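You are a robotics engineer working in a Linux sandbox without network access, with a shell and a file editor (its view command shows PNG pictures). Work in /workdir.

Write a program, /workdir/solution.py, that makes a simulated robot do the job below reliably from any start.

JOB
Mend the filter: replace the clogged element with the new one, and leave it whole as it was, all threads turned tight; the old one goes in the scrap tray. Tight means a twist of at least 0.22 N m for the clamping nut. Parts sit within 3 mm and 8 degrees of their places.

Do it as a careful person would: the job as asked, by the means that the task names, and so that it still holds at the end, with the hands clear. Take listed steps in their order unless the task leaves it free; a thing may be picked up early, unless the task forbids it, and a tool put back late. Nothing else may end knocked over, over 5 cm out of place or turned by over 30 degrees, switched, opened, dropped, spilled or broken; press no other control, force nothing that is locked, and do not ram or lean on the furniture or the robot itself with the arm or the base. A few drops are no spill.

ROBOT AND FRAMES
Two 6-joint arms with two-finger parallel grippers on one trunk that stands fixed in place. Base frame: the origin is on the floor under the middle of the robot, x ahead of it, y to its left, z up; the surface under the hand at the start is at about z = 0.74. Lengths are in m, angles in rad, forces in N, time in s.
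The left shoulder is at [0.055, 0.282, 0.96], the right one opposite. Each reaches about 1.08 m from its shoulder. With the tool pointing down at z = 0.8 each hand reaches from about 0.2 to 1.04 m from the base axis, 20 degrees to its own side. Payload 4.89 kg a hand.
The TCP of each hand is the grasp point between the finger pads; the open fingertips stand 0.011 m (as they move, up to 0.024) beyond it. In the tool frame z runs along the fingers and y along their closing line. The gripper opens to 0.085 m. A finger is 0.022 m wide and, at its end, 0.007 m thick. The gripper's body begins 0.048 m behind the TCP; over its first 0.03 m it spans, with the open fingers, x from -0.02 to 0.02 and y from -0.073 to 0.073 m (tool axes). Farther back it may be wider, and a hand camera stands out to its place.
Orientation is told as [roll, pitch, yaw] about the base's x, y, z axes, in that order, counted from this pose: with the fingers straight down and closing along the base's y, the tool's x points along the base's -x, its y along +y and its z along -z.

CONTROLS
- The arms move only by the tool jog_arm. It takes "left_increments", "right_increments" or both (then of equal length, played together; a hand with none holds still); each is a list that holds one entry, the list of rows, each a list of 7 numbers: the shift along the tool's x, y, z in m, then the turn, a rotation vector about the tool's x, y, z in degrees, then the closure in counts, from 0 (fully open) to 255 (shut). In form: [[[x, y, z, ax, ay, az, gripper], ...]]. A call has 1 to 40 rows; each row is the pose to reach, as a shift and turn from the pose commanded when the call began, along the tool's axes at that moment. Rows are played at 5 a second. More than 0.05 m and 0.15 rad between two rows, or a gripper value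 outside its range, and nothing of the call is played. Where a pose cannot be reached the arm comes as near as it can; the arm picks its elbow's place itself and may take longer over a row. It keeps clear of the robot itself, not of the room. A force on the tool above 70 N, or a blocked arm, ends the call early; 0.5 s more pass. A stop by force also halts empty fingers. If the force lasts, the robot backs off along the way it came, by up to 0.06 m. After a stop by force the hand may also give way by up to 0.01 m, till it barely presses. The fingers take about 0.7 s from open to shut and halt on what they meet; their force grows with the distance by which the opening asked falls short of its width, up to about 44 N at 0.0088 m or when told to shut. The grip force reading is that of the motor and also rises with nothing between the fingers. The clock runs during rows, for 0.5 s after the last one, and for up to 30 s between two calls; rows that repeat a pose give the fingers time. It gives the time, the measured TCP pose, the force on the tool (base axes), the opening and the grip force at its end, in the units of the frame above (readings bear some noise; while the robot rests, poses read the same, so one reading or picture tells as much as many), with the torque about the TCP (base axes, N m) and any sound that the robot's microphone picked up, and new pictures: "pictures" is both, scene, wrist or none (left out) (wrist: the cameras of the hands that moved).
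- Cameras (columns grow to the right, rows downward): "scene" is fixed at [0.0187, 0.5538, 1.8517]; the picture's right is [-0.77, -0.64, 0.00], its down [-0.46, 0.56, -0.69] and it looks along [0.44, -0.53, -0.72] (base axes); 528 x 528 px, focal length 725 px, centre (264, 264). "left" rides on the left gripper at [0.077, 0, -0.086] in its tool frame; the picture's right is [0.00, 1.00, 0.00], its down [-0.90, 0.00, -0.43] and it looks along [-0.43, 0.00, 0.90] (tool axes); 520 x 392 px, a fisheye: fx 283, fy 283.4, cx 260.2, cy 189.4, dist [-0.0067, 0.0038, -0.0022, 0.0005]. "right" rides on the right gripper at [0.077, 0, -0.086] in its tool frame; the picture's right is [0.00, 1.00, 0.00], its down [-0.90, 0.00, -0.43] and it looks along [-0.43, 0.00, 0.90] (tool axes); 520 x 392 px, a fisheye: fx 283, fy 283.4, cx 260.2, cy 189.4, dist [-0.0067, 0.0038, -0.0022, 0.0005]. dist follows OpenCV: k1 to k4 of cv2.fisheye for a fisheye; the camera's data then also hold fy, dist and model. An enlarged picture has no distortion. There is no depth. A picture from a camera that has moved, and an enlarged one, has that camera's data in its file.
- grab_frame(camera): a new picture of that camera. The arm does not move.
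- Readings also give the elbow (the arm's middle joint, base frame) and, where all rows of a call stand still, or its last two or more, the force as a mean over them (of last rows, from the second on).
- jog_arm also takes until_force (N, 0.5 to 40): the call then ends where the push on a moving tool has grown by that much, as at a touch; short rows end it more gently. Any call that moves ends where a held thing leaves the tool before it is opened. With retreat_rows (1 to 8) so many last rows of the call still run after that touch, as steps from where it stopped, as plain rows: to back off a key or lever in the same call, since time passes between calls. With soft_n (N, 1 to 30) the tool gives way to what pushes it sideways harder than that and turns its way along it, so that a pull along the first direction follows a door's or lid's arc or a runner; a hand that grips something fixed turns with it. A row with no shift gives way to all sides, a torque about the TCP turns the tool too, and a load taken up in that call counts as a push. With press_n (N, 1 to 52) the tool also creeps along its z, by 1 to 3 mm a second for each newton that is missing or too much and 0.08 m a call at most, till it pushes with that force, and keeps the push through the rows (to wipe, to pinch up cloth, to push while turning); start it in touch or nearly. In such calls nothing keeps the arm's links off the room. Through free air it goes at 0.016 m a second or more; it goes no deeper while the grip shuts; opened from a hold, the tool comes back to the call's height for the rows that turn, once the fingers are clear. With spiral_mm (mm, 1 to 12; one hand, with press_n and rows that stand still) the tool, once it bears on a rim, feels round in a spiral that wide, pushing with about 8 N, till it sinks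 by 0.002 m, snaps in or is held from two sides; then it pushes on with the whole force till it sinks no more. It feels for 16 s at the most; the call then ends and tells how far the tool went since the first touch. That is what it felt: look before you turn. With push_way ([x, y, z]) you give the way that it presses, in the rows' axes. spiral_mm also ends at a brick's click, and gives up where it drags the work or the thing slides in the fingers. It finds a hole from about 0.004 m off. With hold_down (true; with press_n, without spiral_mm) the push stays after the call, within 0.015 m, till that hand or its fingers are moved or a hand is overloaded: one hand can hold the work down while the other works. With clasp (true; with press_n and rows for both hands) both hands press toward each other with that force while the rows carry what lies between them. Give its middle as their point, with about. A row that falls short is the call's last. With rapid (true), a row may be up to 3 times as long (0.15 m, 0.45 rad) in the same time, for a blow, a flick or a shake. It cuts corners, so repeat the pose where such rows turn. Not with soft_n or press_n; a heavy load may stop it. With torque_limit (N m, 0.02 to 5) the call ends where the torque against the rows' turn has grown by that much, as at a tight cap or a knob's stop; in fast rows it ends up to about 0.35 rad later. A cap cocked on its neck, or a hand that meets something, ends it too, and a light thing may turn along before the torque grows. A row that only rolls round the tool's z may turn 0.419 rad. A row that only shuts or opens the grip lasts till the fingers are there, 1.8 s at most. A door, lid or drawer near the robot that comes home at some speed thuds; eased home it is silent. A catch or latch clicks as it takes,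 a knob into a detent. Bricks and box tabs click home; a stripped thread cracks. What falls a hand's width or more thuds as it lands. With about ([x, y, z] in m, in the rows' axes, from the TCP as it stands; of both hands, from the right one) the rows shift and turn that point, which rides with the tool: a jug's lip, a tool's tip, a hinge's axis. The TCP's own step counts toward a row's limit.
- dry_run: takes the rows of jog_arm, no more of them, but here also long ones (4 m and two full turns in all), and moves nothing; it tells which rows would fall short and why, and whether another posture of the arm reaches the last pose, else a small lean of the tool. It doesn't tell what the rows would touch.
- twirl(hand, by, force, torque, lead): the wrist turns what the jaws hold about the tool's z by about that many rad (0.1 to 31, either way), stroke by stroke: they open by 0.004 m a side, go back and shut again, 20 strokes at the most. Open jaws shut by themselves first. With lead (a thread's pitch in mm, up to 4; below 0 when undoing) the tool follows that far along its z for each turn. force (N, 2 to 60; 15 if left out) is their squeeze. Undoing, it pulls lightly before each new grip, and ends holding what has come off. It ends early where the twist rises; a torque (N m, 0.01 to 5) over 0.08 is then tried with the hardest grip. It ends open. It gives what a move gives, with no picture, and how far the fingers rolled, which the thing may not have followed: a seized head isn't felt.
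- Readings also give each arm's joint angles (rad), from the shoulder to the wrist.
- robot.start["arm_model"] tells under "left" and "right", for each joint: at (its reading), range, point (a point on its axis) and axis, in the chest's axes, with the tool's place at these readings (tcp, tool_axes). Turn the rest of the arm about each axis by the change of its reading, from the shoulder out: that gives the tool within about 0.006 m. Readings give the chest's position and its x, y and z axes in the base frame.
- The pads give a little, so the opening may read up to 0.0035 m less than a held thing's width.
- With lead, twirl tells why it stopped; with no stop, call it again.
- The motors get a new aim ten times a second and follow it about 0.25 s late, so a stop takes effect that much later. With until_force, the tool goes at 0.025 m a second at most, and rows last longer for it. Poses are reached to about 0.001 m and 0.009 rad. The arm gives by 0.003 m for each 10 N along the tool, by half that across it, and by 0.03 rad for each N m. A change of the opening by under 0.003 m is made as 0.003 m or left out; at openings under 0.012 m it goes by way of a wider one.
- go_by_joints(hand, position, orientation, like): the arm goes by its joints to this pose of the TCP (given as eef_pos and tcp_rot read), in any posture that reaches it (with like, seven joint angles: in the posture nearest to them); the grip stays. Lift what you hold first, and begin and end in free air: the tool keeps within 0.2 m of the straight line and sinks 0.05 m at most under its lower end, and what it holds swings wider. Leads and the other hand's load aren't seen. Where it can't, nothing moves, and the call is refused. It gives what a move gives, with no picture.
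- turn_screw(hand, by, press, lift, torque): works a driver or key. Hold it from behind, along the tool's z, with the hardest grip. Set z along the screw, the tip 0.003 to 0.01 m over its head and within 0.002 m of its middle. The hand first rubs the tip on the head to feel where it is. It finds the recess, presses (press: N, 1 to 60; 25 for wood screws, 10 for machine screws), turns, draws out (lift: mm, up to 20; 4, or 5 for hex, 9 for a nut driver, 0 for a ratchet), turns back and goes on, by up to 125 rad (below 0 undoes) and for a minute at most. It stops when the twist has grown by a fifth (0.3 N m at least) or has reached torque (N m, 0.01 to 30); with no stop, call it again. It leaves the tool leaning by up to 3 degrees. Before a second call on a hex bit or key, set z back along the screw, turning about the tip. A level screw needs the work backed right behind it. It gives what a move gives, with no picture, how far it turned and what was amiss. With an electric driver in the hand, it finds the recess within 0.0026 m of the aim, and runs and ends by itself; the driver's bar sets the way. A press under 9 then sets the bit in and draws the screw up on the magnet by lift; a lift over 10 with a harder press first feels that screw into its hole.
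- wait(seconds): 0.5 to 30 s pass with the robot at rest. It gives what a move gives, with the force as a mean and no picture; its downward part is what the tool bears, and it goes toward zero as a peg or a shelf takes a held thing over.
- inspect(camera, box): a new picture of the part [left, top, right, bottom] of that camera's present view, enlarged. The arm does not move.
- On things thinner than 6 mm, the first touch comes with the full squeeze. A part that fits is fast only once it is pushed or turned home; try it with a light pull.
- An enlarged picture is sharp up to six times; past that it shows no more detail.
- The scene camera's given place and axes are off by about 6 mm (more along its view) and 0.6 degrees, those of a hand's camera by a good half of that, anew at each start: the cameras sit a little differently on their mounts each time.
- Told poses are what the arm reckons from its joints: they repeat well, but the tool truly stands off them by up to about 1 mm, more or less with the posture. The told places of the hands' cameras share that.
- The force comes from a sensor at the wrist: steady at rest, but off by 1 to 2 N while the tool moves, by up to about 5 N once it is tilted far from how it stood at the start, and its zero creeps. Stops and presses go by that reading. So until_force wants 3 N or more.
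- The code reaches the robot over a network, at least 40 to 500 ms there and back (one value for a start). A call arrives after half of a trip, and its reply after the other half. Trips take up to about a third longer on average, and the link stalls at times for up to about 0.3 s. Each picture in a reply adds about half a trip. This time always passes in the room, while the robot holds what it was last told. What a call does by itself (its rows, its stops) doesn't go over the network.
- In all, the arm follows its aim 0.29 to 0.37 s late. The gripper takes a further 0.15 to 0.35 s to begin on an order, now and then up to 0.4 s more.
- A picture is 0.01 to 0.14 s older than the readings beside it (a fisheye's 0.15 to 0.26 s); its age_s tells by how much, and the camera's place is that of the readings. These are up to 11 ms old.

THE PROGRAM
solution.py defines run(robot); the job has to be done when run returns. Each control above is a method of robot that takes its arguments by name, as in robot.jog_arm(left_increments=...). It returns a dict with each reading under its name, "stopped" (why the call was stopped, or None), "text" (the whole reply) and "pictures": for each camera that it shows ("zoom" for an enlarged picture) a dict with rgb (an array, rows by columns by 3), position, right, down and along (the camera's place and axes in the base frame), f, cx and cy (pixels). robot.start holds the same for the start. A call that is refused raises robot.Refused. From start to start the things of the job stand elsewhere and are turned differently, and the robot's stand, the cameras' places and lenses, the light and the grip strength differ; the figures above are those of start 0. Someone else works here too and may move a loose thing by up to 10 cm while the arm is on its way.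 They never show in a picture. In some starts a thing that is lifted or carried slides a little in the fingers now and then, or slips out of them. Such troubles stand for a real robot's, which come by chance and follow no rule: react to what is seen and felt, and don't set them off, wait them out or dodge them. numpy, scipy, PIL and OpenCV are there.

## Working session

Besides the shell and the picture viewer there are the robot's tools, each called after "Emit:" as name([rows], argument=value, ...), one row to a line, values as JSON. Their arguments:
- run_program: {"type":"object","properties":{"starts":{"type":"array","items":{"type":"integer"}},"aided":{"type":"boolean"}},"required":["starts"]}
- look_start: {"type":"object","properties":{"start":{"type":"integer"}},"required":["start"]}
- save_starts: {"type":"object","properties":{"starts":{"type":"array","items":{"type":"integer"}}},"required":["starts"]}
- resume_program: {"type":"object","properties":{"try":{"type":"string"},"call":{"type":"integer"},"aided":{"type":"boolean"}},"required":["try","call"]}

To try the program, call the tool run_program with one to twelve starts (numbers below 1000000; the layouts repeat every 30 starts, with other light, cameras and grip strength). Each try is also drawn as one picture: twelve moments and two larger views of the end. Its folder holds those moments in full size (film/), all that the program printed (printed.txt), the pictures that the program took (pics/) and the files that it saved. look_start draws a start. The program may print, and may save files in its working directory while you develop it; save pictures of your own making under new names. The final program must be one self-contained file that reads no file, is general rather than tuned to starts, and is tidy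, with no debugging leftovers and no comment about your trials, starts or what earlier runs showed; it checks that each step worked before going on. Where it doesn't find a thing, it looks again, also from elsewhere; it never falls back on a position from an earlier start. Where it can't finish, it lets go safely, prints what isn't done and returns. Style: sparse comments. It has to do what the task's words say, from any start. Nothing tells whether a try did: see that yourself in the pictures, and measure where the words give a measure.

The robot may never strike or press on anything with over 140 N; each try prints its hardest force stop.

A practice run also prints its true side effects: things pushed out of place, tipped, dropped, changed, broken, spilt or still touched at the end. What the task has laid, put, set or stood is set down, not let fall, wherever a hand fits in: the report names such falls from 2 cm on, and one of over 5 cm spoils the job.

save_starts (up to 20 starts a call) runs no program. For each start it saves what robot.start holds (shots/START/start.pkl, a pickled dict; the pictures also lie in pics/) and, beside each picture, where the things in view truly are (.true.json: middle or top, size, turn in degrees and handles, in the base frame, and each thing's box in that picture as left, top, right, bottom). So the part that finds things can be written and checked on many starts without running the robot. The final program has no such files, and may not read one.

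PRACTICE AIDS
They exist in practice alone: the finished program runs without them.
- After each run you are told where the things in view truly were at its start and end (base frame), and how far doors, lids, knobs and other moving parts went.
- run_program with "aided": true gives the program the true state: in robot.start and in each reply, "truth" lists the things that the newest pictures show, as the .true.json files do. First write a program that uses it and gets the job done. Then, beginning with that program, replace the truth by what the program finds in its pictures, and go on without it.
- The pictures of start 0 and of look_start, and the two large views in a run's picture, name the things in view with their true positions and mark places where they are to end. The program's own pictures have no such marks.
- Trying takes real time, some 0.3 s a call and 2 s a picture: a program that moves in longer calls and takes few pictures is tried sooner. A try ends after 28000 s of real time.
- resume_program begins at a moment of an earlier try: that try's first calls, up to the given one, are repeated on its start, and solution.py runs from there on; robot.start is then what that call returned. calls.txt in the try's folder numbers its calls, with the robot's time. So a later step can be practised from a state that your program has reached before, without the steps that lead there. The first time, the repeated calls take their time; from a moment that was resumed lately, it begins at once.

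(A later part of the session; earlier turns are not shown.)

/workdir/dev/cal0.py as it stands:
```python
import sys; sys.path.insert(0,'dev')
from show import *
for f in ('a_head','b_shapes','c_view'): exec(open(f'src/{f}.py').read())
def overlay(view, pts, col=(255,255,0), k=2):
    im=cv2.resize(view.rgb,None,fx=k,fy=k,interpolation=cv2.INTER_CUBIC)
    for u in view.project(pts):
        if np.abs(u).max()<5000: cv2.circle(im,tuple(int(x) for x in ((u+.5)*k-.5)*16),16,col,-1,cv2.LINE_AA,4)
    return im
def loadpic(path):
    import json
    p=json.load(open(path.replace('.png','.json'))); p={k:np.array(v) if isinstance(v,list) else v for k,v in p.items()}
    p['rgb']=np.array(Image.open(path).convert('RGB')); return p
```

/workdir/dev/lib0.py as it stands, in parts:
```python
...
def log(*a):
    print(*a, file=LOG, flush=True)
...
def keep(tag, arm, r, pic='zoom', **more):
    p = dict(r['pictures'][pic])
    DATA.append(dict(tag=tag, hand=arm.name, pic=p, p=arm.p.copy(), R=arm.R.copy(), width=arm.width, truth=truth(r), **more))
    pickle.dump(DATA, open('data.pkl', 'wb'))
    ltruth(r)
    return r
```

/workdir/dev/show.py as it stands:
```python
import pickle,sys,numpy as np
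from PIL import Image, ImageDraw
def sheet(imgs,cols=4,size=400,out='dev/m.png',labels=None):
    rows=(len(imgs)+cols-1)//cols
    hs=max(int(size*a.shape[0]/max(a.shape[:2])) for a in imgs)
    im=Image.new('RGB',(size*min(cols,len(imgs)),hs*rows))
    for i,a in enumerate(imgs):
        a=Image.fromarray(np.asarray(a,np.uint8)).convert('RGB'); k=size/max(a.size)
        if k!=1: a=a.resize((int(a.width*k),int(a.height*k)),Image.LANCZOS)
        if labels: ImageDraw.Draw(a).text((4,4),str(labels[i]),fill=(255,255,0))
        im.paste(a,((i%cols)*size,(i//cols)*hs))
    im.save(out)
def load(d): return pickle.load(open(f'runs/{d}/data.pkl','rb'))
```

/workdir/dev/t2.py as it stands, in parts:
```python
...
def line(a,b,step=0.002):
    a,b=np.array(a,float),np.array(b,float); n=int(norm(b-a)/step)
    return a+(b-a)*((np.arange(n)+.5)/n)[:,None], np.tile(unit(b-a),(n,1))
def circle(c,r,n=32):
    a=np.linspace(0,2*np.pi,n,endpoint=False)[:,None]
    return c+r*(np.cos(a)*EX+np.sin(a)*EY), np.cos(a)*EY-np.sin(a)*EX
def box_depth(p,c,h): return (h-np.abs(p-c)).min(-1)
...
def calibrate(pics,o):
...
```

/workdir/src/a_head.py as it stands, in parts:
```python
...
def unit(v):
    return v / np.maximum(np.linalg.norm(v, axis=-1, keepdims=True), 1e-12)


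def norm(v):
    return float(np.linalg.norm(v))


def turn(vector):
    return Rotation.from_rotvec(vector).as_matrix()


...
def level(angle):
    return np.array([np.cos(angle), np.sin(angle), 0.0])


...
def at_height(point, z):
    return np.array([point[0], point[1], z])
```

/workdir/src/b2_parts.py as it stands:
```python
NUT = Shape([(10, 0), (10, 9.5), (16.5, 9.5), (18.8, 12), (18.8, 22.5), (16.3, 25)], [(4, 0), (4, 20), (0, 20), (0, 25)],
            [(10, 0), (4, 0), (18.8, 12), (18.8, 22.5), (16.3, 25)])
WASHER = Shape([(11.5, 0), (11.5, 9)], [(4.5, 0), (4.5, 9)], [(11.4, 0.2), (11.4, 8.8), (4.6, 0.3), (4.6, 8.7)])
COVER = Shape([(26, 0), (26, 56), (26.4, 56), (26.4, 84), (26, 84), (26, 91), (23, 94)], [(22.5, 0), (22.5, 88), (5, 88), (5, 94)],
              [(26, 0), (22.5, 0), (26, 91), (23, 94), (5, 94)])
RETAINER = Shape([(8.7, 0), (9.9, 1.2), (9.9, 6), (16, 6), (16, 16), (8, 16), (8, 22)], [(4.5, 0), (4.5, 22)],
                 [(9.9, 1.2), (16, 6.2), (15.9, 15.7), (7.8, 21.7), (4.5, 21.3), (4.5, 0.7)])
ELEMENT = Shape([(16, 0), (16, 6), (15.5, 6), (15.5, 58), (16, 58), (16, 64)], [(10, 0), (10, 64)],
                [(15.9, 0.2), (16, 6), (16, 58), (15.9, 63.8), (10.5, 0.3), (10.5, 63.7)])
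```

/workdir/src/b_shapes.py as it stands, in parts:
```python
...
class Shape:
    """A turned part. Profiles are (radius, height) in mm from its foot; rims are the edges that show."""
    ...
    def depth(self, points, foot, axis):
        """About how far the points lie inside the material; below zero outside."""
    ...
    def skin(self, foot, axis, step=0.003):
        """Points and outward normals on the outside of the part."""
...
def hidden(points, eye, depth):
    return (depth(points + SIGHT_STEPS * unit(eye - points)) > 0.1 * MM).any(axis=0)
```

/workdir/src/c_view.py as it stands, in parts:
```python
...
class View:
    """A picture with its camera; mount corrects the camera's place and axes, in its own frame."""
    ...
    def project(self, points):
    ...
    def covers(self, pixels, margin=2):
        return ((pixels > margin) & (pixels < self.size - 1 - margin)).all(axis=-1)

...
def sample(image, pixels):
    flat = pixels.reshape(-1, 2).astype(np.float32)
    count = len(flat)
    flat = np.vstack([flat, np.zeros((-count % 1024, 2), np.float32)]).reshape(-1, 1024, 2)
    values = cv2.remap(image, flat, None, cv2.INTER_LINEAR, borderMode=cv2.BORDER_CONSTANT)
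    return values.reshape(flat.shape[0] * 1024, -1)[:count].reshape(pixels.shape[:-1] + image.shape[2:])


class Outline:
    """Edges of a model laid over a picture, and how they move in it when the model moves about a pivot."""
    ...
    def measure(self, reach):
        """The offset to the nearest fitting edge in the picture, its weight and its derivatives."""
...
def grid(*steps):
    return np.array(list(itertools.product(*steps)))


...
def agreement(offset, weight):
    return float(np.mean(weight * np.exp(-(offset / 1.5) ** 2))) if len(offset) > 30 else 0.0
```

View /workdir/dev/m.png

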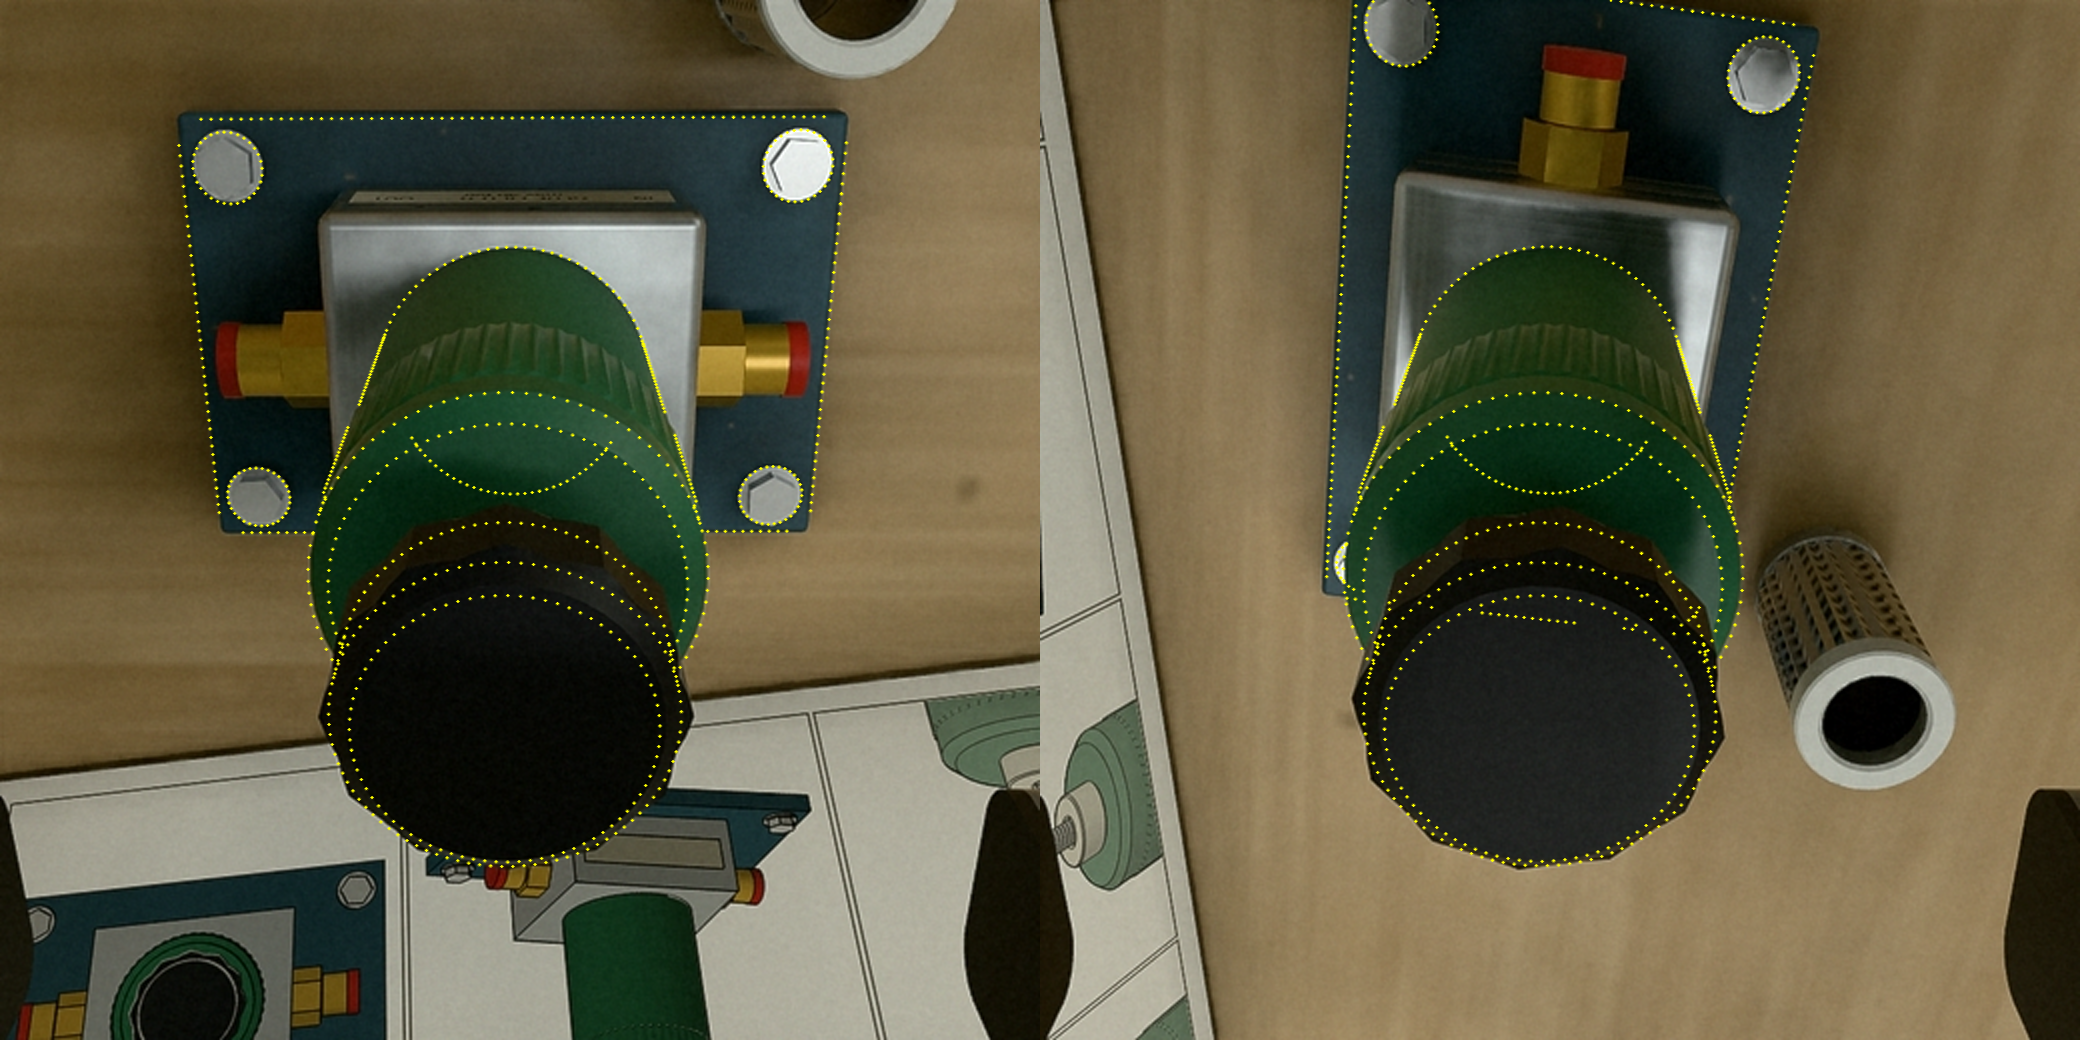

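```bash
cd /workdir; sed -i 's/^SIGHT_STEPS = .*/SIGHT_STEPS = np.r_[0.6, 1.2, 2, 3:140:2.5, 140:200:6][:, None, None] * MM/' src/b_shapes.py
cat > dev/t3.py <<'E'
import sys; sys.path.insert(0,'dev')
__name__='x'
exec(open('dev/t2.py').read())
dims=dict(hx=.046,hy=.068,hz=.008,bx=.0357,by=.0578,bz=.0095,br=.007,c0r=.026,c0h=.042,c1r=.026,c1h=.133,c2r=.023,c2h=.136,
 n0r=.0188,n0h=.155,n1r=.0188,n1h=.1675,n2r=.0163,n2h=.170,cf=.026,cg=.0264)
keys=list(dims); fixed={'c0h','c2h','n2h'}
def model(o,eye,d,mask=None):
    L=[]
    for s in (-1,1):
        z=d['hz'] if s*(eye-o)[0]<d['hx'] else 0
        L.append(line(o+[s*d['hx'],-.062,z],o+[s*d['hx'],.062,z]))
        z=d['hz'] if s*(eye-o)[1]<.068 else 0
        L.append(line(o+[-.04,s*d['hy'],z],o+[.04,s*d['hy'],z]))
        for t in (-1,1): L.append(circle(o+[s*d['bx'],t*d['by'],d['bz']],d['br']))
    for k in ('c0','c1','c2','n0','n1','n2'): L.append(circle(o+[0,0,d[k+'h']],d[k+'r'],96))
    aside=(eye-o)*[1,1,0]; u=unit(aside); v=np.cross(EZ,u)
    for r,h0,h1 in ((d['cf'],.044,.096),(d['cg'],.102,.124)):
        a=np.arccos(r/norm(aside))
        for s in (-1,1):
            q=o+r*(np.cos(a)*u+s*np.sin(a)*v); L.append(line(q+EZ*h0,q+EZ*h1,.0017))
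    P,T=(np.vstack(x) for x in zip(*L))
    return P,T
def vis(P,o,eye):
    dep=lambda p: np.maximum.reduce([box_depth(p,o+[0,0,.025],np.array([.035,.035,.017])),SC.depth(p,o+[0,0,.042],EZ),SN.depth(p,o+[0,0,.145],EZ)])-.0003
    return ~hidden(P,eye,dep)
SC=Shape([(26,0),(26,91),(23,94)],[(0,0),(0,94)],[(1,1)]); SN=Shape([(10,0),(10,9),(16,9),(18.5,11),(18.5,22.5),(16,25)],[(0,0),(0,25)],[(1,1)])
sets=[]
for s in (1,2,3,5,6,9,13,15,20,23,24,29):
    D=load(f'017_start{s}'); o=at_height(D[0]['truth']['clamping nut']['centre'],.74)
    for h,ix in (('r',(1,2,3)),('l',(5,6,7))):
        if (s,h)==(9,'l'): continue
        pics=[D[i]['pic'] for i in ix]; m,oo,a=calibrate(pics,o)
        sets.append(dict(s=s,h=h,pics=pics,m=m,o=oo,o0=o,cache=[{} for _ in pics]))
d0=np.array([dims[k] for k in keys])
for it in range(7):
    H=np.diag([1e12 if k in fixed else 1/.002**2 for k in keys]); b=H@(d0-np.array([dims[k] for k in keys])); keep=[]; ag=[]
    for S in sets:
        O,W,J=[],[],[]
        for pic,c in zip(S['pics'],S['cache']):
            v=View(pic,S['m']); v.slopes=c; P,T=model(S['o'],v.eye,dims); m=vis(P,S['o'],v.eye)&v.covers(v.project(P),4)
            ol=Outline(v,P[m],T[m],v.eye); off,w,j=ol.measure(4 if it<3 else 3)
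            jd=np.stack([(j[:,:3]*(model(S['o'],v.eye,{**dims,k:dims[k]+1e-6})[0]-P)[m]).sum(1)/1e-6 for k in keys],1)
            O.append(off);W.append(w);J.append(np.c_[-j[:,:3]@v.axes,-j[:,3:]@v.axes,j[:,:3],jd])
        O,W,J=np.concatenate(O),np.concatenate(W),np.vstack(J); ag.append(agreement(O,W))
        w=W/(1+(O/1.2)**2)/4; A=(J.T*w)@J; r=(J.T*w)@O
        sp=np.r_[[.004]*3,[.008]*3,.02,.02,.0001]; A[:9,:9]+=np.diag(sp**-2.); r[:9]+=np.r_[-S['m'],S['o0']-S['o']]/sp**2
        Ai=np.linalg.inv(A[:9,:9]); H+=A[9:,9:]-A[9:,:9]@Ai@A[:9,9:]; b+=r[9:]-A[9:,:9]@Ai@r[:9]; keep.append((Ai,A[:9,9:],r[:9]))
    dd=np.linalg.solve(H,b)
    for k,x in zip(keys,dd): dims[k]+=x
    for S,(Ai,B,r) in zip(sets,keep): st=Ai@(r-B@dd); S['m']=S['m']+st[:6]; S['o']=S['o']+st[6:]
    print(round(np.mean(ag),3),{k:round(float(x)*1e3,2) for k,x in dims.items()})
for S in sets: print(S['s'],S['h'],np.round(S['m'][:3]*1e3,1),np.round(np.degrees(S['m'][3:]),2),np.round((S['o']-S['o0'])*1e3,2))
pickle.dump({(S['s'],S['h']):(S['m'],S['o']) for S in sets},open('dev/mounts.pkl','wb'))
E
time python3 dev/t3.py
```

```text
0.528 {'hx': 46.11, 'hy': 68.17, 'hz': 5.75, 'bx': 36.04, 'by': 58.11, 'bz': 8.21, 'br': 7.09, 'c0r': 26.01, 'c0h': 42.0, 'c1r': 25.89, 'c1h': 132.53, 'c2r': 22.98, 'c2h': 136.0, 'n0r': 18.96, 'n0h': 154.87, 'n1r': 19.02, 'n1h': 167.56, 'n2r': 16.73, 'n2h': 170.0, 'cf': 25.95, 'cg': 26.46}
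0.67 {'hx': 46.25, 'hy': 68.36, 'hz': 5.45, 'bx': 36.18, 'by': 58.3, 'bz': 7.97, 'br': 7.12, 'c0r': 26.08, 'c0h': 42.0, 'c1r': 25.97, 'c1h': 132.61, 'c2r': 23.03, 'c2h': 136.0, 'n0r': 19.14, 'n0h': 154.89, 'n1r': 19.19, 'n1h': 167.64, 'n2r': 16.99, 'n2h': 170.0, 'cf': 26.0, 'cg': 26.54}
0.701 {'hx': 46.27, 'hy': 68.39, 'hz': 5.35, 'bx': 36.2, 'by': 58.33, 'bz': 7.9, 'br': 7.12, 'c0r': 26.1, 'c0h': 42.0, 'c1r': 25.97, 'c1h': 132.63, 'c2r': 23.03, 'c2h': 136.0, 'n0r': 19.26, 'n0h': 154.93, 'n1r': 19.28, 'n1h': 167.51, 'n2r': 17.03, 'n2h': 170.0, 'cf': 26.01, 'cg': 26.54}
0.707 {'hx': 46.28, 'hy': 68.4, 'hz': 5.25, 'bx': 36.2, 'by': 58.33, 'bz': 7.82, 'br': 7.12, 'c0r': 26.1, 'c0h': 42.0, 'c1r': 25.96, 'c1h': 132.64, 'c2r': 23.02, 'c2h': 136.0, 'n0r': 19.31, 'n0h': 154.96, 'n1r': 19.32, 'n1h': 167.41, 'n2r': 17.02, 'n2h': 170.0, 'cf': 26.01, 'cg': 26.54}
0.71 {'hx': 46.29, 'hy': 68.4, 'hz': 5.18, 'bx': 36.2, 'by': 58.33, 'bz': 7.77, 'br': 7.12, 'c0r': 26.1, 'c0h': 42.0, 'c1r': 25.95, 'c1h': 132.64, 'c2r': 23.01, 'c2h': 136.0, 'n0r': 19.38, 'n0h': 155.07, 'n1r': 19.36, 'n1h': 167.3, 'n2r': 17.02, 'n2h': 170.0, 'cf': 26.0, 'cg': 26.53}
0.712 {'hx': 46.29, 'hy': 68.4, 'hz': 5.14, 'bx': 36.2, 'by': 58.33, 'bz': 7.74, 'br': 7.12, 'c0r': 26.1, 'c0h': 42.0, 'c1r': 25.95, 'c1h': 132.65, 'c2r': 23.0, 'c2h': 136.0, 'n0r': 19.46, 'n0h': 155.25, 'n1r': 19.4, 'n1h': 167.21, 'n2r': 17.01, 'n2h': 170.0, 'cf': 26.0, 'cg': 26.52}
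0.713 {'hx': 46.29, 'hy': 68.4, 'hz': 5.12, 'bx': 36.19, 'by': 58.33, 'bz': 7.72, 'br': 7.12, 'c0r': 26.1, 'c0h': 42.0, 'c1r': 25.94, 'c1h': 132.65, 'c2r': 23.0, 'c2h': 136.0, 'n0r': 19.54, 'n0h': 155.46, 'n1r': 19.43, 'n1h': 167.13, 'n2r': 17.01, 'n2h': 170.0, 'cf': 25.99, 'cg': 26.52}
1 r [2.2 3.  2. ] [ 0.05 -0.08  0.16] [-0.47 -0.3  -0.  ]
1 l [-1.4  0.7 -0.5] [ 0.26 -0.15  0.06] [ 0.3  -0.12  0.  ]
2 r [ 4.5  2.4 -0.2] [ 0.26 -0.1  -0.19] [ 0.84  0.46 -0.  ]
2 l [ 2.8  1.4 -0.2] [-0.06 -0.51  0.01] [-1.06 -0.01 -0.  ]
3 r [ 5.6  2.2 -6. ] [ 0.02 -0.11  0.17] [-0.48 -0.75 -0.  ]
3 l [ 0.5  1.5 -2. ] [ 0.02 -0.07  0.27] [-0.52  0.1  -0.  ]
5 r [-0.6  1.7 -1.9] [ 0.38 -0.25 -0.42] [ 0.69 -0.41 -0.  ]
5 l [1.6 0.3 2.4] [0.28 0.07 0.1 ] [-0.55 -0.61  0.  ]
6 r [-0.   1.4 -0.9] [ 0.1  -0.47 -0.08] [-0.13  0.26 -0.  ]
6 l [3.  1.1 0.2] [ 0.24 -0.3   0.24] [ 0.84  0.89 -0.  ]
9 r [-3.2  1.2 -0.8] [0.07 0.08 0.32] [ 0.88  0.38 -0.  ]
13 r [-3.2  1.4  1.2] [ 0.09 -0.12 -0.4 ] [-0.32  0.68  0.  ]
13 l [ 2.8  0.2 -2.2] [ 0.04 -0.08 -0.25] [ 0.78 -0.95 -0.  ]
15 r [-2.8 -1.3 -1.8] [ 0.01 -0.11  0.05] [ 0.36 -0.59 -0.  ]
15 l [ 0.2 -0.2 -1.4] [-0.04 -0.17  0.25] [-0.28 -0.26 -0.  ]
20 r [-0.1 -0.7  3.9] [ 0.04 -0.07  0.39] [-0.31  0.12  0.  ]
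20 l [-0.5  2.3  0.6] [ 0.1   0.13 -0.16] [0.56 0.23 0.  ]
23 r [ -1.8   0.6 -10.2] [ 0.22 -0.32  0.16] [-0.86 -0.4  -0.01]
23 l [-2.5 -1.4 -2.7] [-0.01 -0.26  0.14] [ 0.13  0.35 -0.  ]
24 r [ 0.8  0.3 11. ] [ 0.25 -0.11  0.06] [-1.02  0.41  0.01]
24 l [-0.1  0.4  2.8] [ 0.15 -0.   -0.09] [ 0.33 -0.35  0.  ]
29 r [ 0.7 -0.5  6.7] [0.43 0.1  0.01] [0.07 0.67 0.  ]
29 l [-2.1 -0.1  2.5] [0.27 0.81 0.21] [ 0.19 -0.42  0.  ]
real	0m50.697s
user	1m1.867s
sys	0m5.093s
```

```bash
cd /workdir; sed -i "s/fixed={'c0h','c2h','n2h'}/fixed={'c0h','c2h','n2h','hx','hy','bx','by','c0r','c2r','n2r'}/; s/bx=.0357,by=.0578/bx=.036,by=.058/; s/n2r=.0163/n2r=.017/; s/n0r=.0188/n0r=.0192/; s/n1r=.0188/n1r=.0192/; s/(1+(O\/1.2)\*\*2)/(1+(O\/2)**2)/" dev/t3.py; time python3 dev/t3.py
```

```text
0.559 {'hx': 46.0, 'hy': 68.0, 'hz': 6.12, 'bx': 36.0, 'by': 58.0, 'bz': 8.46, 'br': 7.08, 'c0r': 26.0, 'c0h': 42.0, 'c1r': 25.85, 'c1h': 132.46, 'c2r': 23.0, 'c2h': 136.0, 'n0r': 19.38, 'n0h': 155.28, 'n1r': 19.26, 'n1h': 167.4, 'n2r': 17.0, 'n2h': 170.0, 'cf': 25.9, 'cg': 26.41}
0.687 {'hx': 46.0, 'hy': 68.0, 'hz': 6.37, 'bx': 36.0, 'by': 58.0, 'bz': 8.71, 'br': 7.08, 'c0r': 26.0, 'c0h': 42.0, 'c1r': 25.88, 'c1h': 132.6, 'c2r': 23.0, 'c2h': 136.0, 'n0r': 19.55, 'n0h': 155.59, 'n1r': 19.36, 'n1h': 167.32, 'n2r': 17.0, 'n2h': 170.0, 'cf': 25.9, 'cg': 26.43}
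0.702 {'hx': 46.0, 'hy': 68.0, 'hz': 6.53, 'bx': 36.0, 'by': 58.0, 'bz': 8.85, 'br': 7.08, 'c0r': 26.0, 'c0h': 42.0, 'c1r': 25.89, 'c1h': 132.66, 'c2r': 23.0, 'c2h': 136.0, 'n0r': 19.67, 'n0h': 155.86, 'n1r': 19.43, 'n1h': 167.21, 'n2r': 17.0, 'n2h': 170.0, 'cf': 25.9, 'cg': 26.44}
0.708 {'hx': 46.0, 'hy': 68.0, 'hz': 6.6, 'bx': 36.0, 'by': 58.0, 'bz': 8.91, 'br': 7.08, 'c0r': 26.0, 'c0h': 42.0, 'c1r': 25.9, 'c1h': 132.69, 'c2r': 23.0, 'c2h': 136.0, 'n0r': 19.75, 'n0h': 156.05, 'n1r': 19.48, 'n1h': 167.12, 'n2r': 17.0, 'n2h': 170.0, 'cf': 25.91, 'cg': 26.46}
0.71 {'hx': 46.0, 'hy': 68.0, 'hz': 6.62, 'bx': 36.0, 'by': 58.0, 'bz': 8.93, 'br': 7.08, 'c0r': 26.0, 'c0h': 42.0, 'c1r': 25.9, 'c1h': 132.7, 'c2r': 23.0, 'c2h': 136.0, 'n0r': 19.81, 'n0h': 156.21, 'n1r': 19.51, 'n1h': 167.03, 'n2r': 17.0, 'n2h': 170.0, 'cf': 25.91, 'cg': 26.46}
0.712 {'hx': 46.0, 'hy': 68.0, 'hz': 6.63, 'bx': 36.0, 'by': 58.0, 'bz': 8.94, 'br': 7.08, 'c0r': 26.0, 'c0h': 42.0, 'c1r': 25.9, 'c1h': 132.71, 'c2r': 23.0, 'c2h': 136.0, 'n0r': 19.85, 'n0h': 156.35, 'n1r': 19.53, 'n1h': 166.96, 'n2r': 17.0, 'n2h': 170.0, 'cf': 25.91, 'cg': 26.46}
0.712 {'hx': 46.0, 'hy': 68.0, 'hz': 6.63, 'bx': 36.0, 'by': 58.0, 'bz': 8.94, 'br': 7.08, 'c0r': 26.0, 'c0h': 42.0, 'c1r': 25.9, 'c1h': 132.71, 'c2r': 23.0, 'c2h': 136.0, 'n0r': 19.89, 'n0h': 156.46, 'n1r': 19.55, 'n1h': 166.9, 'n2r': 17.0, 'n2h': 170.0, 'cf': 25.91, 'cg': 26.46}
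1 r [2.2 2.8 2.1] [-0.05 -0.09  0.16] [-0.48 -0.31  0.  ]
1 l [-1.4  0.4 -0.4] [ 0.16 -0.15  0.06] [ 0.3  -0.12  0.  ]
2 r [ 4.5  2.1 -0. ] [ 0.16 -0.11 -0.2 ] [ 0.84  0.45 -0.  ]
2 l [2.8 1.1 0. ] [-0.16 -0.52  0.01] [-1.05 -0.01 -0.  ]
3 r [ 5.6  1.9 -5.8] [-0.08 -0.12  0.17] [-0.46 -0.75 -0.  ]
3 l [ 0.6  1.3 -1.8] [-0.07 -0.07  0.27] [-0.5  0.1 -0. ]
5 r [-0.6  1.4 -1.7] [ 0.28 -0.25 -0.42] [ 0.69 -0.4  -0.  ]
5 l [1.6 0.1 2.6] [0.17 0.07 0.1 ] [-0.55 -0.62  0.  ]
6 r [ 0.   1.1 -0.6] [ 0.01 -0.47 -0.08] [-0.13  0.26 -0.  ]
6 l [3.  0.9 0.4] [ 0.14 -0.31  0.24] [ 0.83  0.89 -0.  ]
9 r [-3.2  0.9 -0.6] [-0.03  0.09  0.32] [ 0.88  0.39 -0.  ]
13 r [-3.2  1.1  1.4] [-0.01 -0.11 -0.4 ] [-0.32  0.68  0.  ]
13 l [ 2.8 -0.  -2. ] [-0.07 -0.08 -0.27] [ 0.77 -0.93 -0.  ]
15 r [-2.8 -1.6 -1.6] [-0.09 -0.11  0.05] [ 0.36 -0.59 -0.  ]
15 l [ 0.2 -0.5 -1.2] [-0.14 -0.17  0.26] [-0.28 -0.25 -0.  ]
20 r [-0.1 -0.9  4.1] [-0.07 -0.07  0.39] [-0.32  0.11  0.  ]
20 l [-0.5  2.   0.7] [-0.01  0.14 -0.16] [0.56 0.24 0.  ]
23 r [ -1.8   0.3 -10. ] [ 0.11 -0.32  0.16] [-0.85 -0.39 -0.01]
23 l [-2.5 -1.7 -2.5] [-0.11 -0.26  0.14] [ 0.13  0.35 -0.  ]
24 r [ 0.8  0.  11.2] [ 0.15 -0.11  0.06] [-1.01  0.42  0.01]
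24 l [-0.1  0.1  3. ] [ 0.05 -0.01 -0.09] [ 0.34 -0.34  0.  ]
29 r [ 0.7 -0.8  6.9] [0.32 0.09 0.01] [0.06 0.67 0.  ]
29 l [-2.1 -0.3  2.7] [0.17 0.82 0.21] [ 0.19 -0.41  0.  ]
real	0m49.688s
user	1m0.116s
sys	0m5.382s
```

```bash
cd /workdir; python3 - <<'E'
import pickle,pprint
s=pickle.load(open('shots/0/start.pkl','rb'))
print(s.keys()); 
for h in ('right',):
    m=s['arm_model'][h]
    for k,v in m.items():
        if isinstance(v,list) and isinstance(v[0],dict):
            for j in v: print(j)
        else: print(k,v)
print({k:v for k,v in s['arm_model'].items() if k not in('left','right')})
print(s['text'][:1500])
E
cat runs/011_start24/calls.txt | tail -8; grep -rn "dry_run" runs/*/log.txt | head -5
```

```text
dict_keys(['stopped', 'text', 'time', 'left_eef_pos', 'left_tcp_rot', 'left_wrist_force', 'left_wrist_torque', 'left_width', 'left_finger_force', 'left_joint angles', 'left_elbow', 'right_eef_pos', 'right_tcp_rot', 'right_wrist_force', 'right_wrist_torque', 'right_width', 'right_finger_force', 'right_joint angles', 'right_elbow', 'chest position', 'chest axes', 'pictures', 'arm_model'])
at [0.09669, -0.07208, 0.0, 1.59837, 1.52612, 1.57027, 0.09809]
range [[-2.96706, 2.96706], [-1.65806, 1.95477], [0.0, 0.0], [0.03491, 2.86234], [-1.15192, 4.76475], [-2.96706, 2.96706], [-3.05433, 3.05433]]
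point [[0.06, -0.42, 0.0], [0.0467, -0.2826, 0.0], [0.0467, -0.2826, 0.0], [0.0289, -0.416, 0.4239], [0.4186, -0.3782, 0.4414], [0.4064, -0.2518, 0.4414], [0.5059, -0.2421, 0.3414]]
axis [[0.0, 0.0, 1.0], [-0.0966, 0.9953, 0.0], [0.0, 0.0, 0.0], [-0.0966, 0.9953, 0.0], [0.0966, -0.9953, 0.0], [-0.9953, -0.0966, 0.0001], [-0.0002, 0.0005, -1.0]]
slides [False, False, False, False, False, False, False]
tcp [0.5059, -0.242, 0.1993]
tool_axes [[-1.0, 0.0013, 0.0002], [0.0013, 1.0, 0.0005], [-0.0002, 0.0005, -1.0]]
{}
time: 0.0
left_eef_pos: [0.6427, 0.264, 1.1124]
left_tcp_rot: [0.0, 0.0, 0.0]
left_wrist_force: [0.0, 0.0, 0.0]
left_wrist_torque: [0.0, 0.0, 0.0]
left_width: 0.0851
left_finger_force: 0.1
left_joint angles: [0.037, 0.229, 0.0, 1.391, 1.62, 1.571, 0.038]
left_elbow: [0.1561, 0.4088, 1.3741]
right_eef_pos: [0.5057, -0.2421, 1.1594]
right_tcp_rot: [0.0, 0.0, -0.002]
right_wrist_force: [0.0, 0.0, 0.0]
right_wrist_torque: [0.0, 0.0, 0.0]
right_width: 0.0851
right_finger_force: 0.1
right_joint angles: [0.096, -0.072, 0.0, 1.599, 1.525, 1.571, 0.098]
right_elbow: [0.0291, -0.4161, 1.384]
chest position: [0.0001, 0.0001, 0.9601]
chest axes: [[1.0, 0.0, 0.0], [0.0, 1.0, 0.0], [0.0, 0.0, 1.0]]
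176 498.2 s jog_arm
177 500.7 s jog_arm
178 502.0 s jog_arm
179 503.3 s jog_arm
180 504.6 s jog_arm
181 505.9 s jog_arm
182 509.0 s jog_arm
183 509.3 s inspect
```

```bash
cd /workdir; python3 - <<'E'
import sys; sys.path.insert(0,'dev')
from show import *
ims=[];lab=[]
for s in (1,2,3,5,6,9,13,15,20,23,24,29):
    D=load(f'017_start{s}'); ims+= [D[0]['pic']['rgb']]; lab+=[s]
sheet(ims,4,520,labels=lab)
E
```

```text
(no output)
```

View /workdir/dev/m.png

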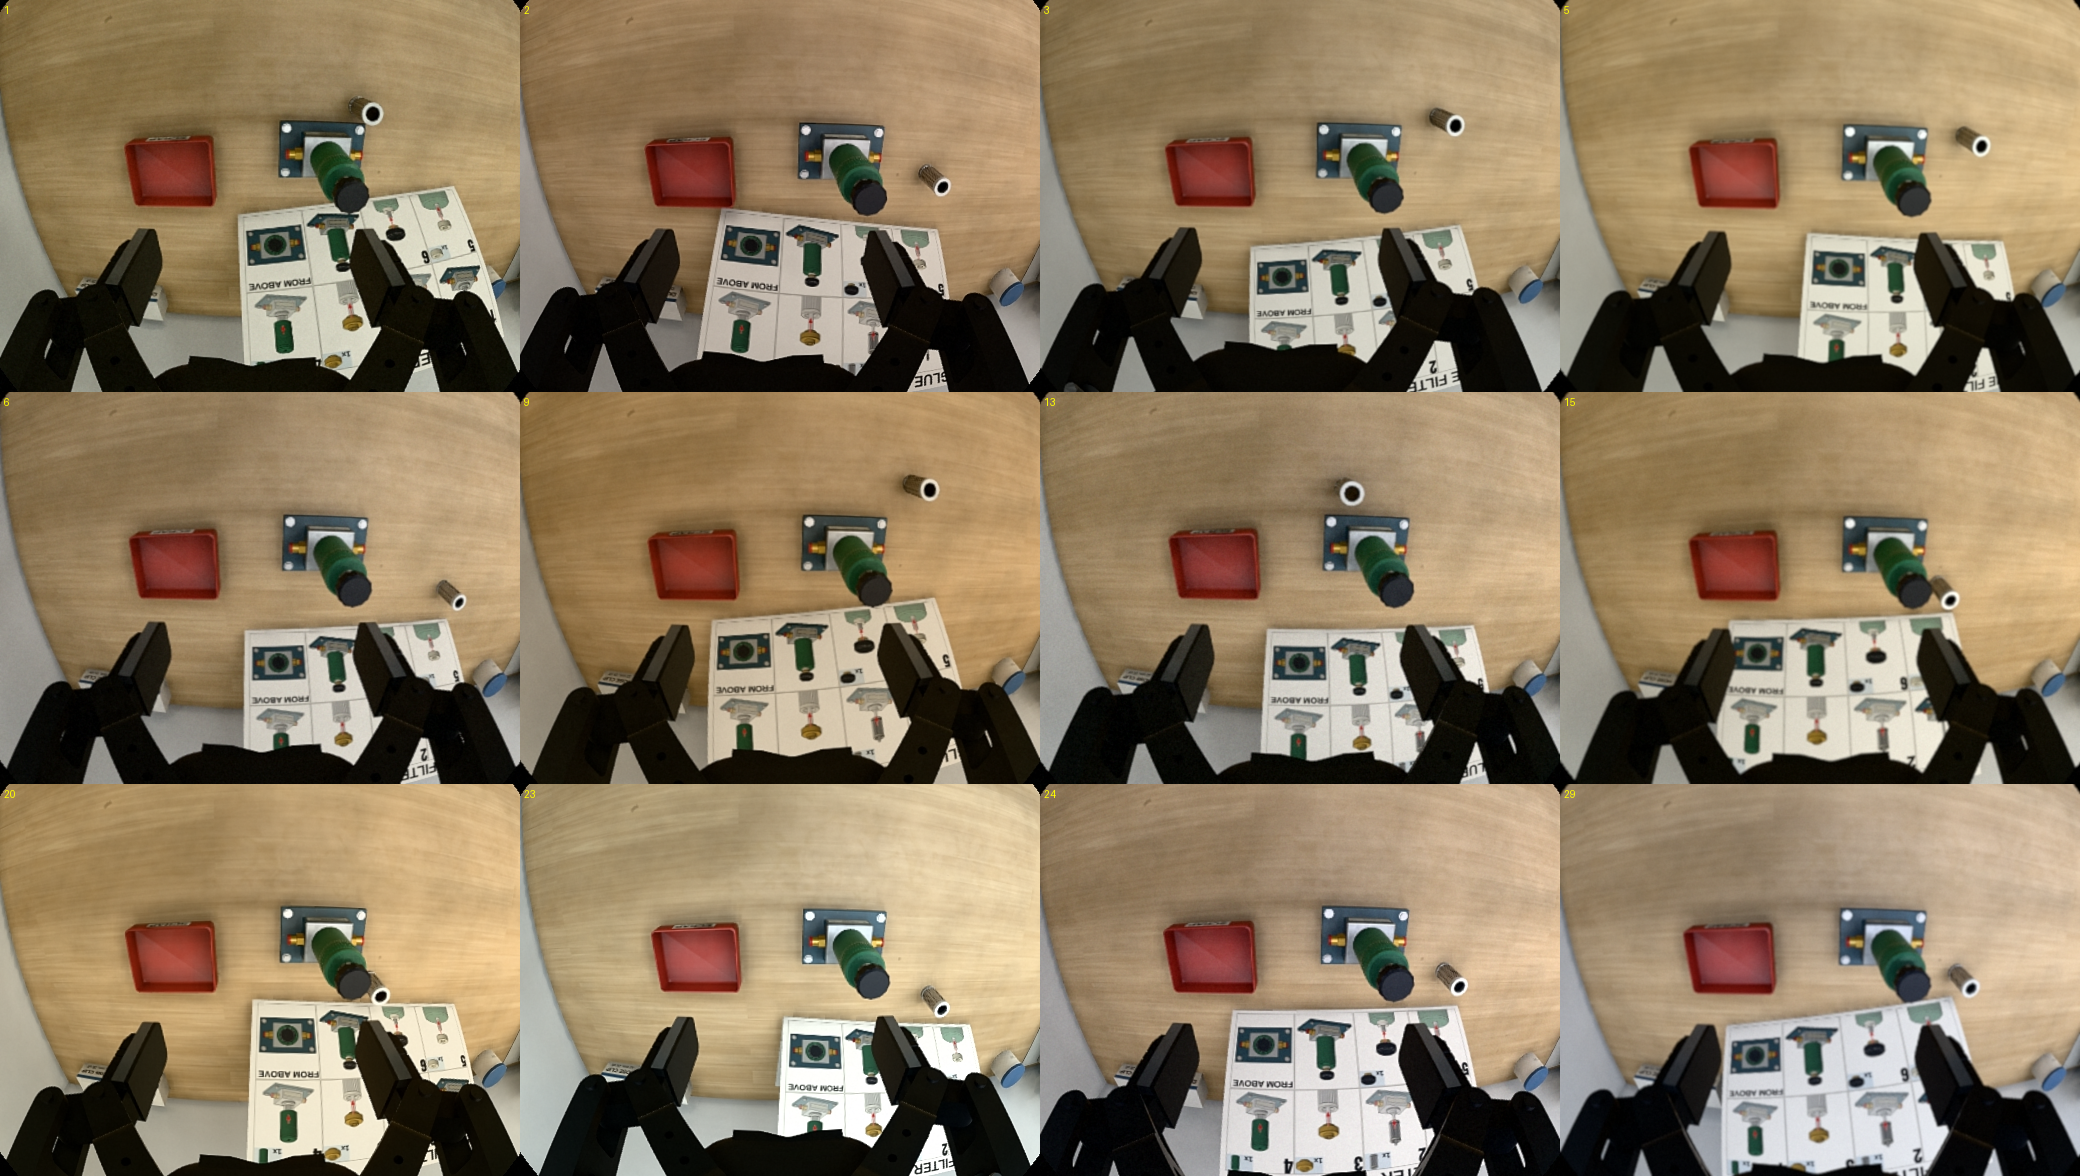

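```bash
cd /workdir; cat > dev/t4.py <<'E'
import sys; sys.path.insert(0,'dev')
exec(open('dev/cal0.py').read()); exec(open('src/b2_parts.py').read())
M=pickle.load(open('dev/mounts.pkl','rb'))
def feats(rgb,wood):
    l=np.log((cv2.GaussianBlur(rgb.astype(np.float32),(0,0),0.8)+10)/(wood+10)).astype(np.float32)
    return np.dstack([l.mean(2),l[...,1]-l[...,0],l[...,2]-l[...,1]])
def st(name,f,pix,acc):
    acc.setdefault(name,[]).append(sample(f,pix))
acc={}
def facing(sh,foot,v,top=None):
    P,N=sh.skin(foot,EZ,.002); k=(N*unit(v.eye-P)).sum(1)>.3
    if top is not None: k&=(N[:,2]>.5)==top
    P=P[k]; return v.project(P[~hidden(P,v.eye,lambda p:sh.depth(p,foot,EZ))])
for (s,h),(m,o) in M.items():
    D=load(f'017_start{s}'); d=D[0 if h=='r' else 4]; v=View(d['pic'],m)
    wood=np.median(v.rgb[20:220,60:460].reshape(-1,3),0); f=feats(v.rgb,wood)
    z=D[1 if h=='r' else 5]['pic']['rgb']
    if s<6: print(s,h,wood,np.median(z[200:300,10:50].reshape(-1,3),0))
    st('wood',f,grid(np.arange(100,420,10.),np.arange(10,70,10.)),acc)
    st('cover',f,facing(COVER,o+[0,0,.042],v,False),acc)
    st('nut',f,facing(NUT,o+[0,0,.145],v,True),acc)
    st('plate',f,v.project(o+grid([-.041],np.arange(-.04,.04,.005),[.007])),acc)
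    T=d['truth']
    if 'scrap tray' in T: st('tray',f,v.project(at_height(T['scrap tray']['centre'],.744)+grid(np.arange(-.04,.041,.01),np.arange(-.04,.041,.01),[0])),acc)
    if 'new element' in T:
        e=at_height(T['new element']['centre'],.74); st('newtop',f,v.project(e+np.array([level(a)*.013+EZ*.064 for a in np.arange(0,6.2,.3)])),acc); st('newside',f,facing(ELEMENT,e,v,False),acc)
    L=T['leaflet']; Rl=turn(EZ*np.radians(L['yaw']+90)); c=at_height(L['centre'],.74)
    st('leaf',f,v.project(c+grid([-.0965+.005],np.arange(-.2,.05,.005),[.013])@Rl.T),acc)
    if (s,h)==(24,'r'): W24=wood
for name,path,box in (('washer','007_start24/pics/063',(215,200,300,225)),('washer_side','007_start24/pics/063',(230,176,260,184)),('shadow','007_start24/pics/048',(60,180,110,260)),('nut_close','007_start24/pics/048',(180,220,320,380)),('ret_top','008_start24/pics/098',(185,230,330,340)),('ret_side','008_start24/pics/098',(230,152,290,166)),('old_side','010_start24/pics/110',(200,90,320,220)),('old_top','010_start24/pics/117',(205,240,315,340)),('cover_side','007_start24/pics/080',(160,90,360,170))):
    f=feats(np.array(Image.open(f'runs/{path}_zoom.png').convert('RGB')),W24); acc[name]=[f[box[1]:box[3],box[0]:box[2]].reshape(-1,3)]
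for k,x in acc.items():
    x=np.vstack(x); q=np.percentile(x,[5,25,50,75,95],axis=0).round(2)
    print(f'{k:12s} lum',q[:,0],'a',q[:,1],'b',q[:,2])
E
python3 dev/t4.py
cat > dev/t5.py <<'E'
import sys; sys.path.insert(0,'dev')
exec(open('dev/cal0.py').read())
ims=[]
for s in range(30):
    S=pickle.load(open(f'shots/{s}/start.pkl','rb')); v=View(S['pictures']['scene'])
    for h in ('right','left'):
        p=np.array(S[h+'_eef_pos']); u=v.project(p+[-.03,0,.07])
        if v.covers(u,60) and len(ims)<12 and h=='right':
            im=cv2.resize(cv2.getRectSubPix((255*(v.rgb/255.)**.5).astype(np.uint8),(140,140),tuple(map(float,u))),None,fx=4,fy=4,interpolation=cv2.INTER_CUBIC)
            for q in ([0,0,0],[-.077,0,.086],[-.127,0,.086],[-.077,0,.136],[0,0,.142],[0,.073,.06],[0,-.073,.06]):
                cv2.circle(im,tuple(int(x) for x in (v.project(p+q)-u+69.5+.5)*4),3,(255,255,0),-1)
            ims.append(im)
sheet(ims,4,480)
E
python3 dev/t5.py
```

```text
1 r [144. 123.  83.] [100.  81.  45.]
1 l [130. 110.  76.] [142. 119.  80.]Traceback (most recent call last):
  File "/workdir/dev/t4.py", line 26, in <module>
    e=at_height(T['new element']['centre'],.74); st('newtop',f,v.project(e+np.array([level(a)*.013+EZ*.064 for a in np.arange(0,6.2,.3)])),acc); st('newside',f,facing(ELEMENT,e,v,False),acc)
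                                                                                                                                                 ~~^^^^^^^^^^^^^^^^^^^^^^^^^^^^^^^^^^^^^^^^^^^
  File "/workdir/dev/t4.py", line 8, in st
    acc.setdefault(name,[]).append(sample(f,pix))
                                   ~~~~~~^^^^^^^
  File "<string>", line 46, in sample
cv2.error: OpenCV(4.12.0) /io/opencv/modules/imgproc/src/imgwarp.cpp:1703: error: (-215:Assertion failed) !_map1.empty() in function 'remap'
```

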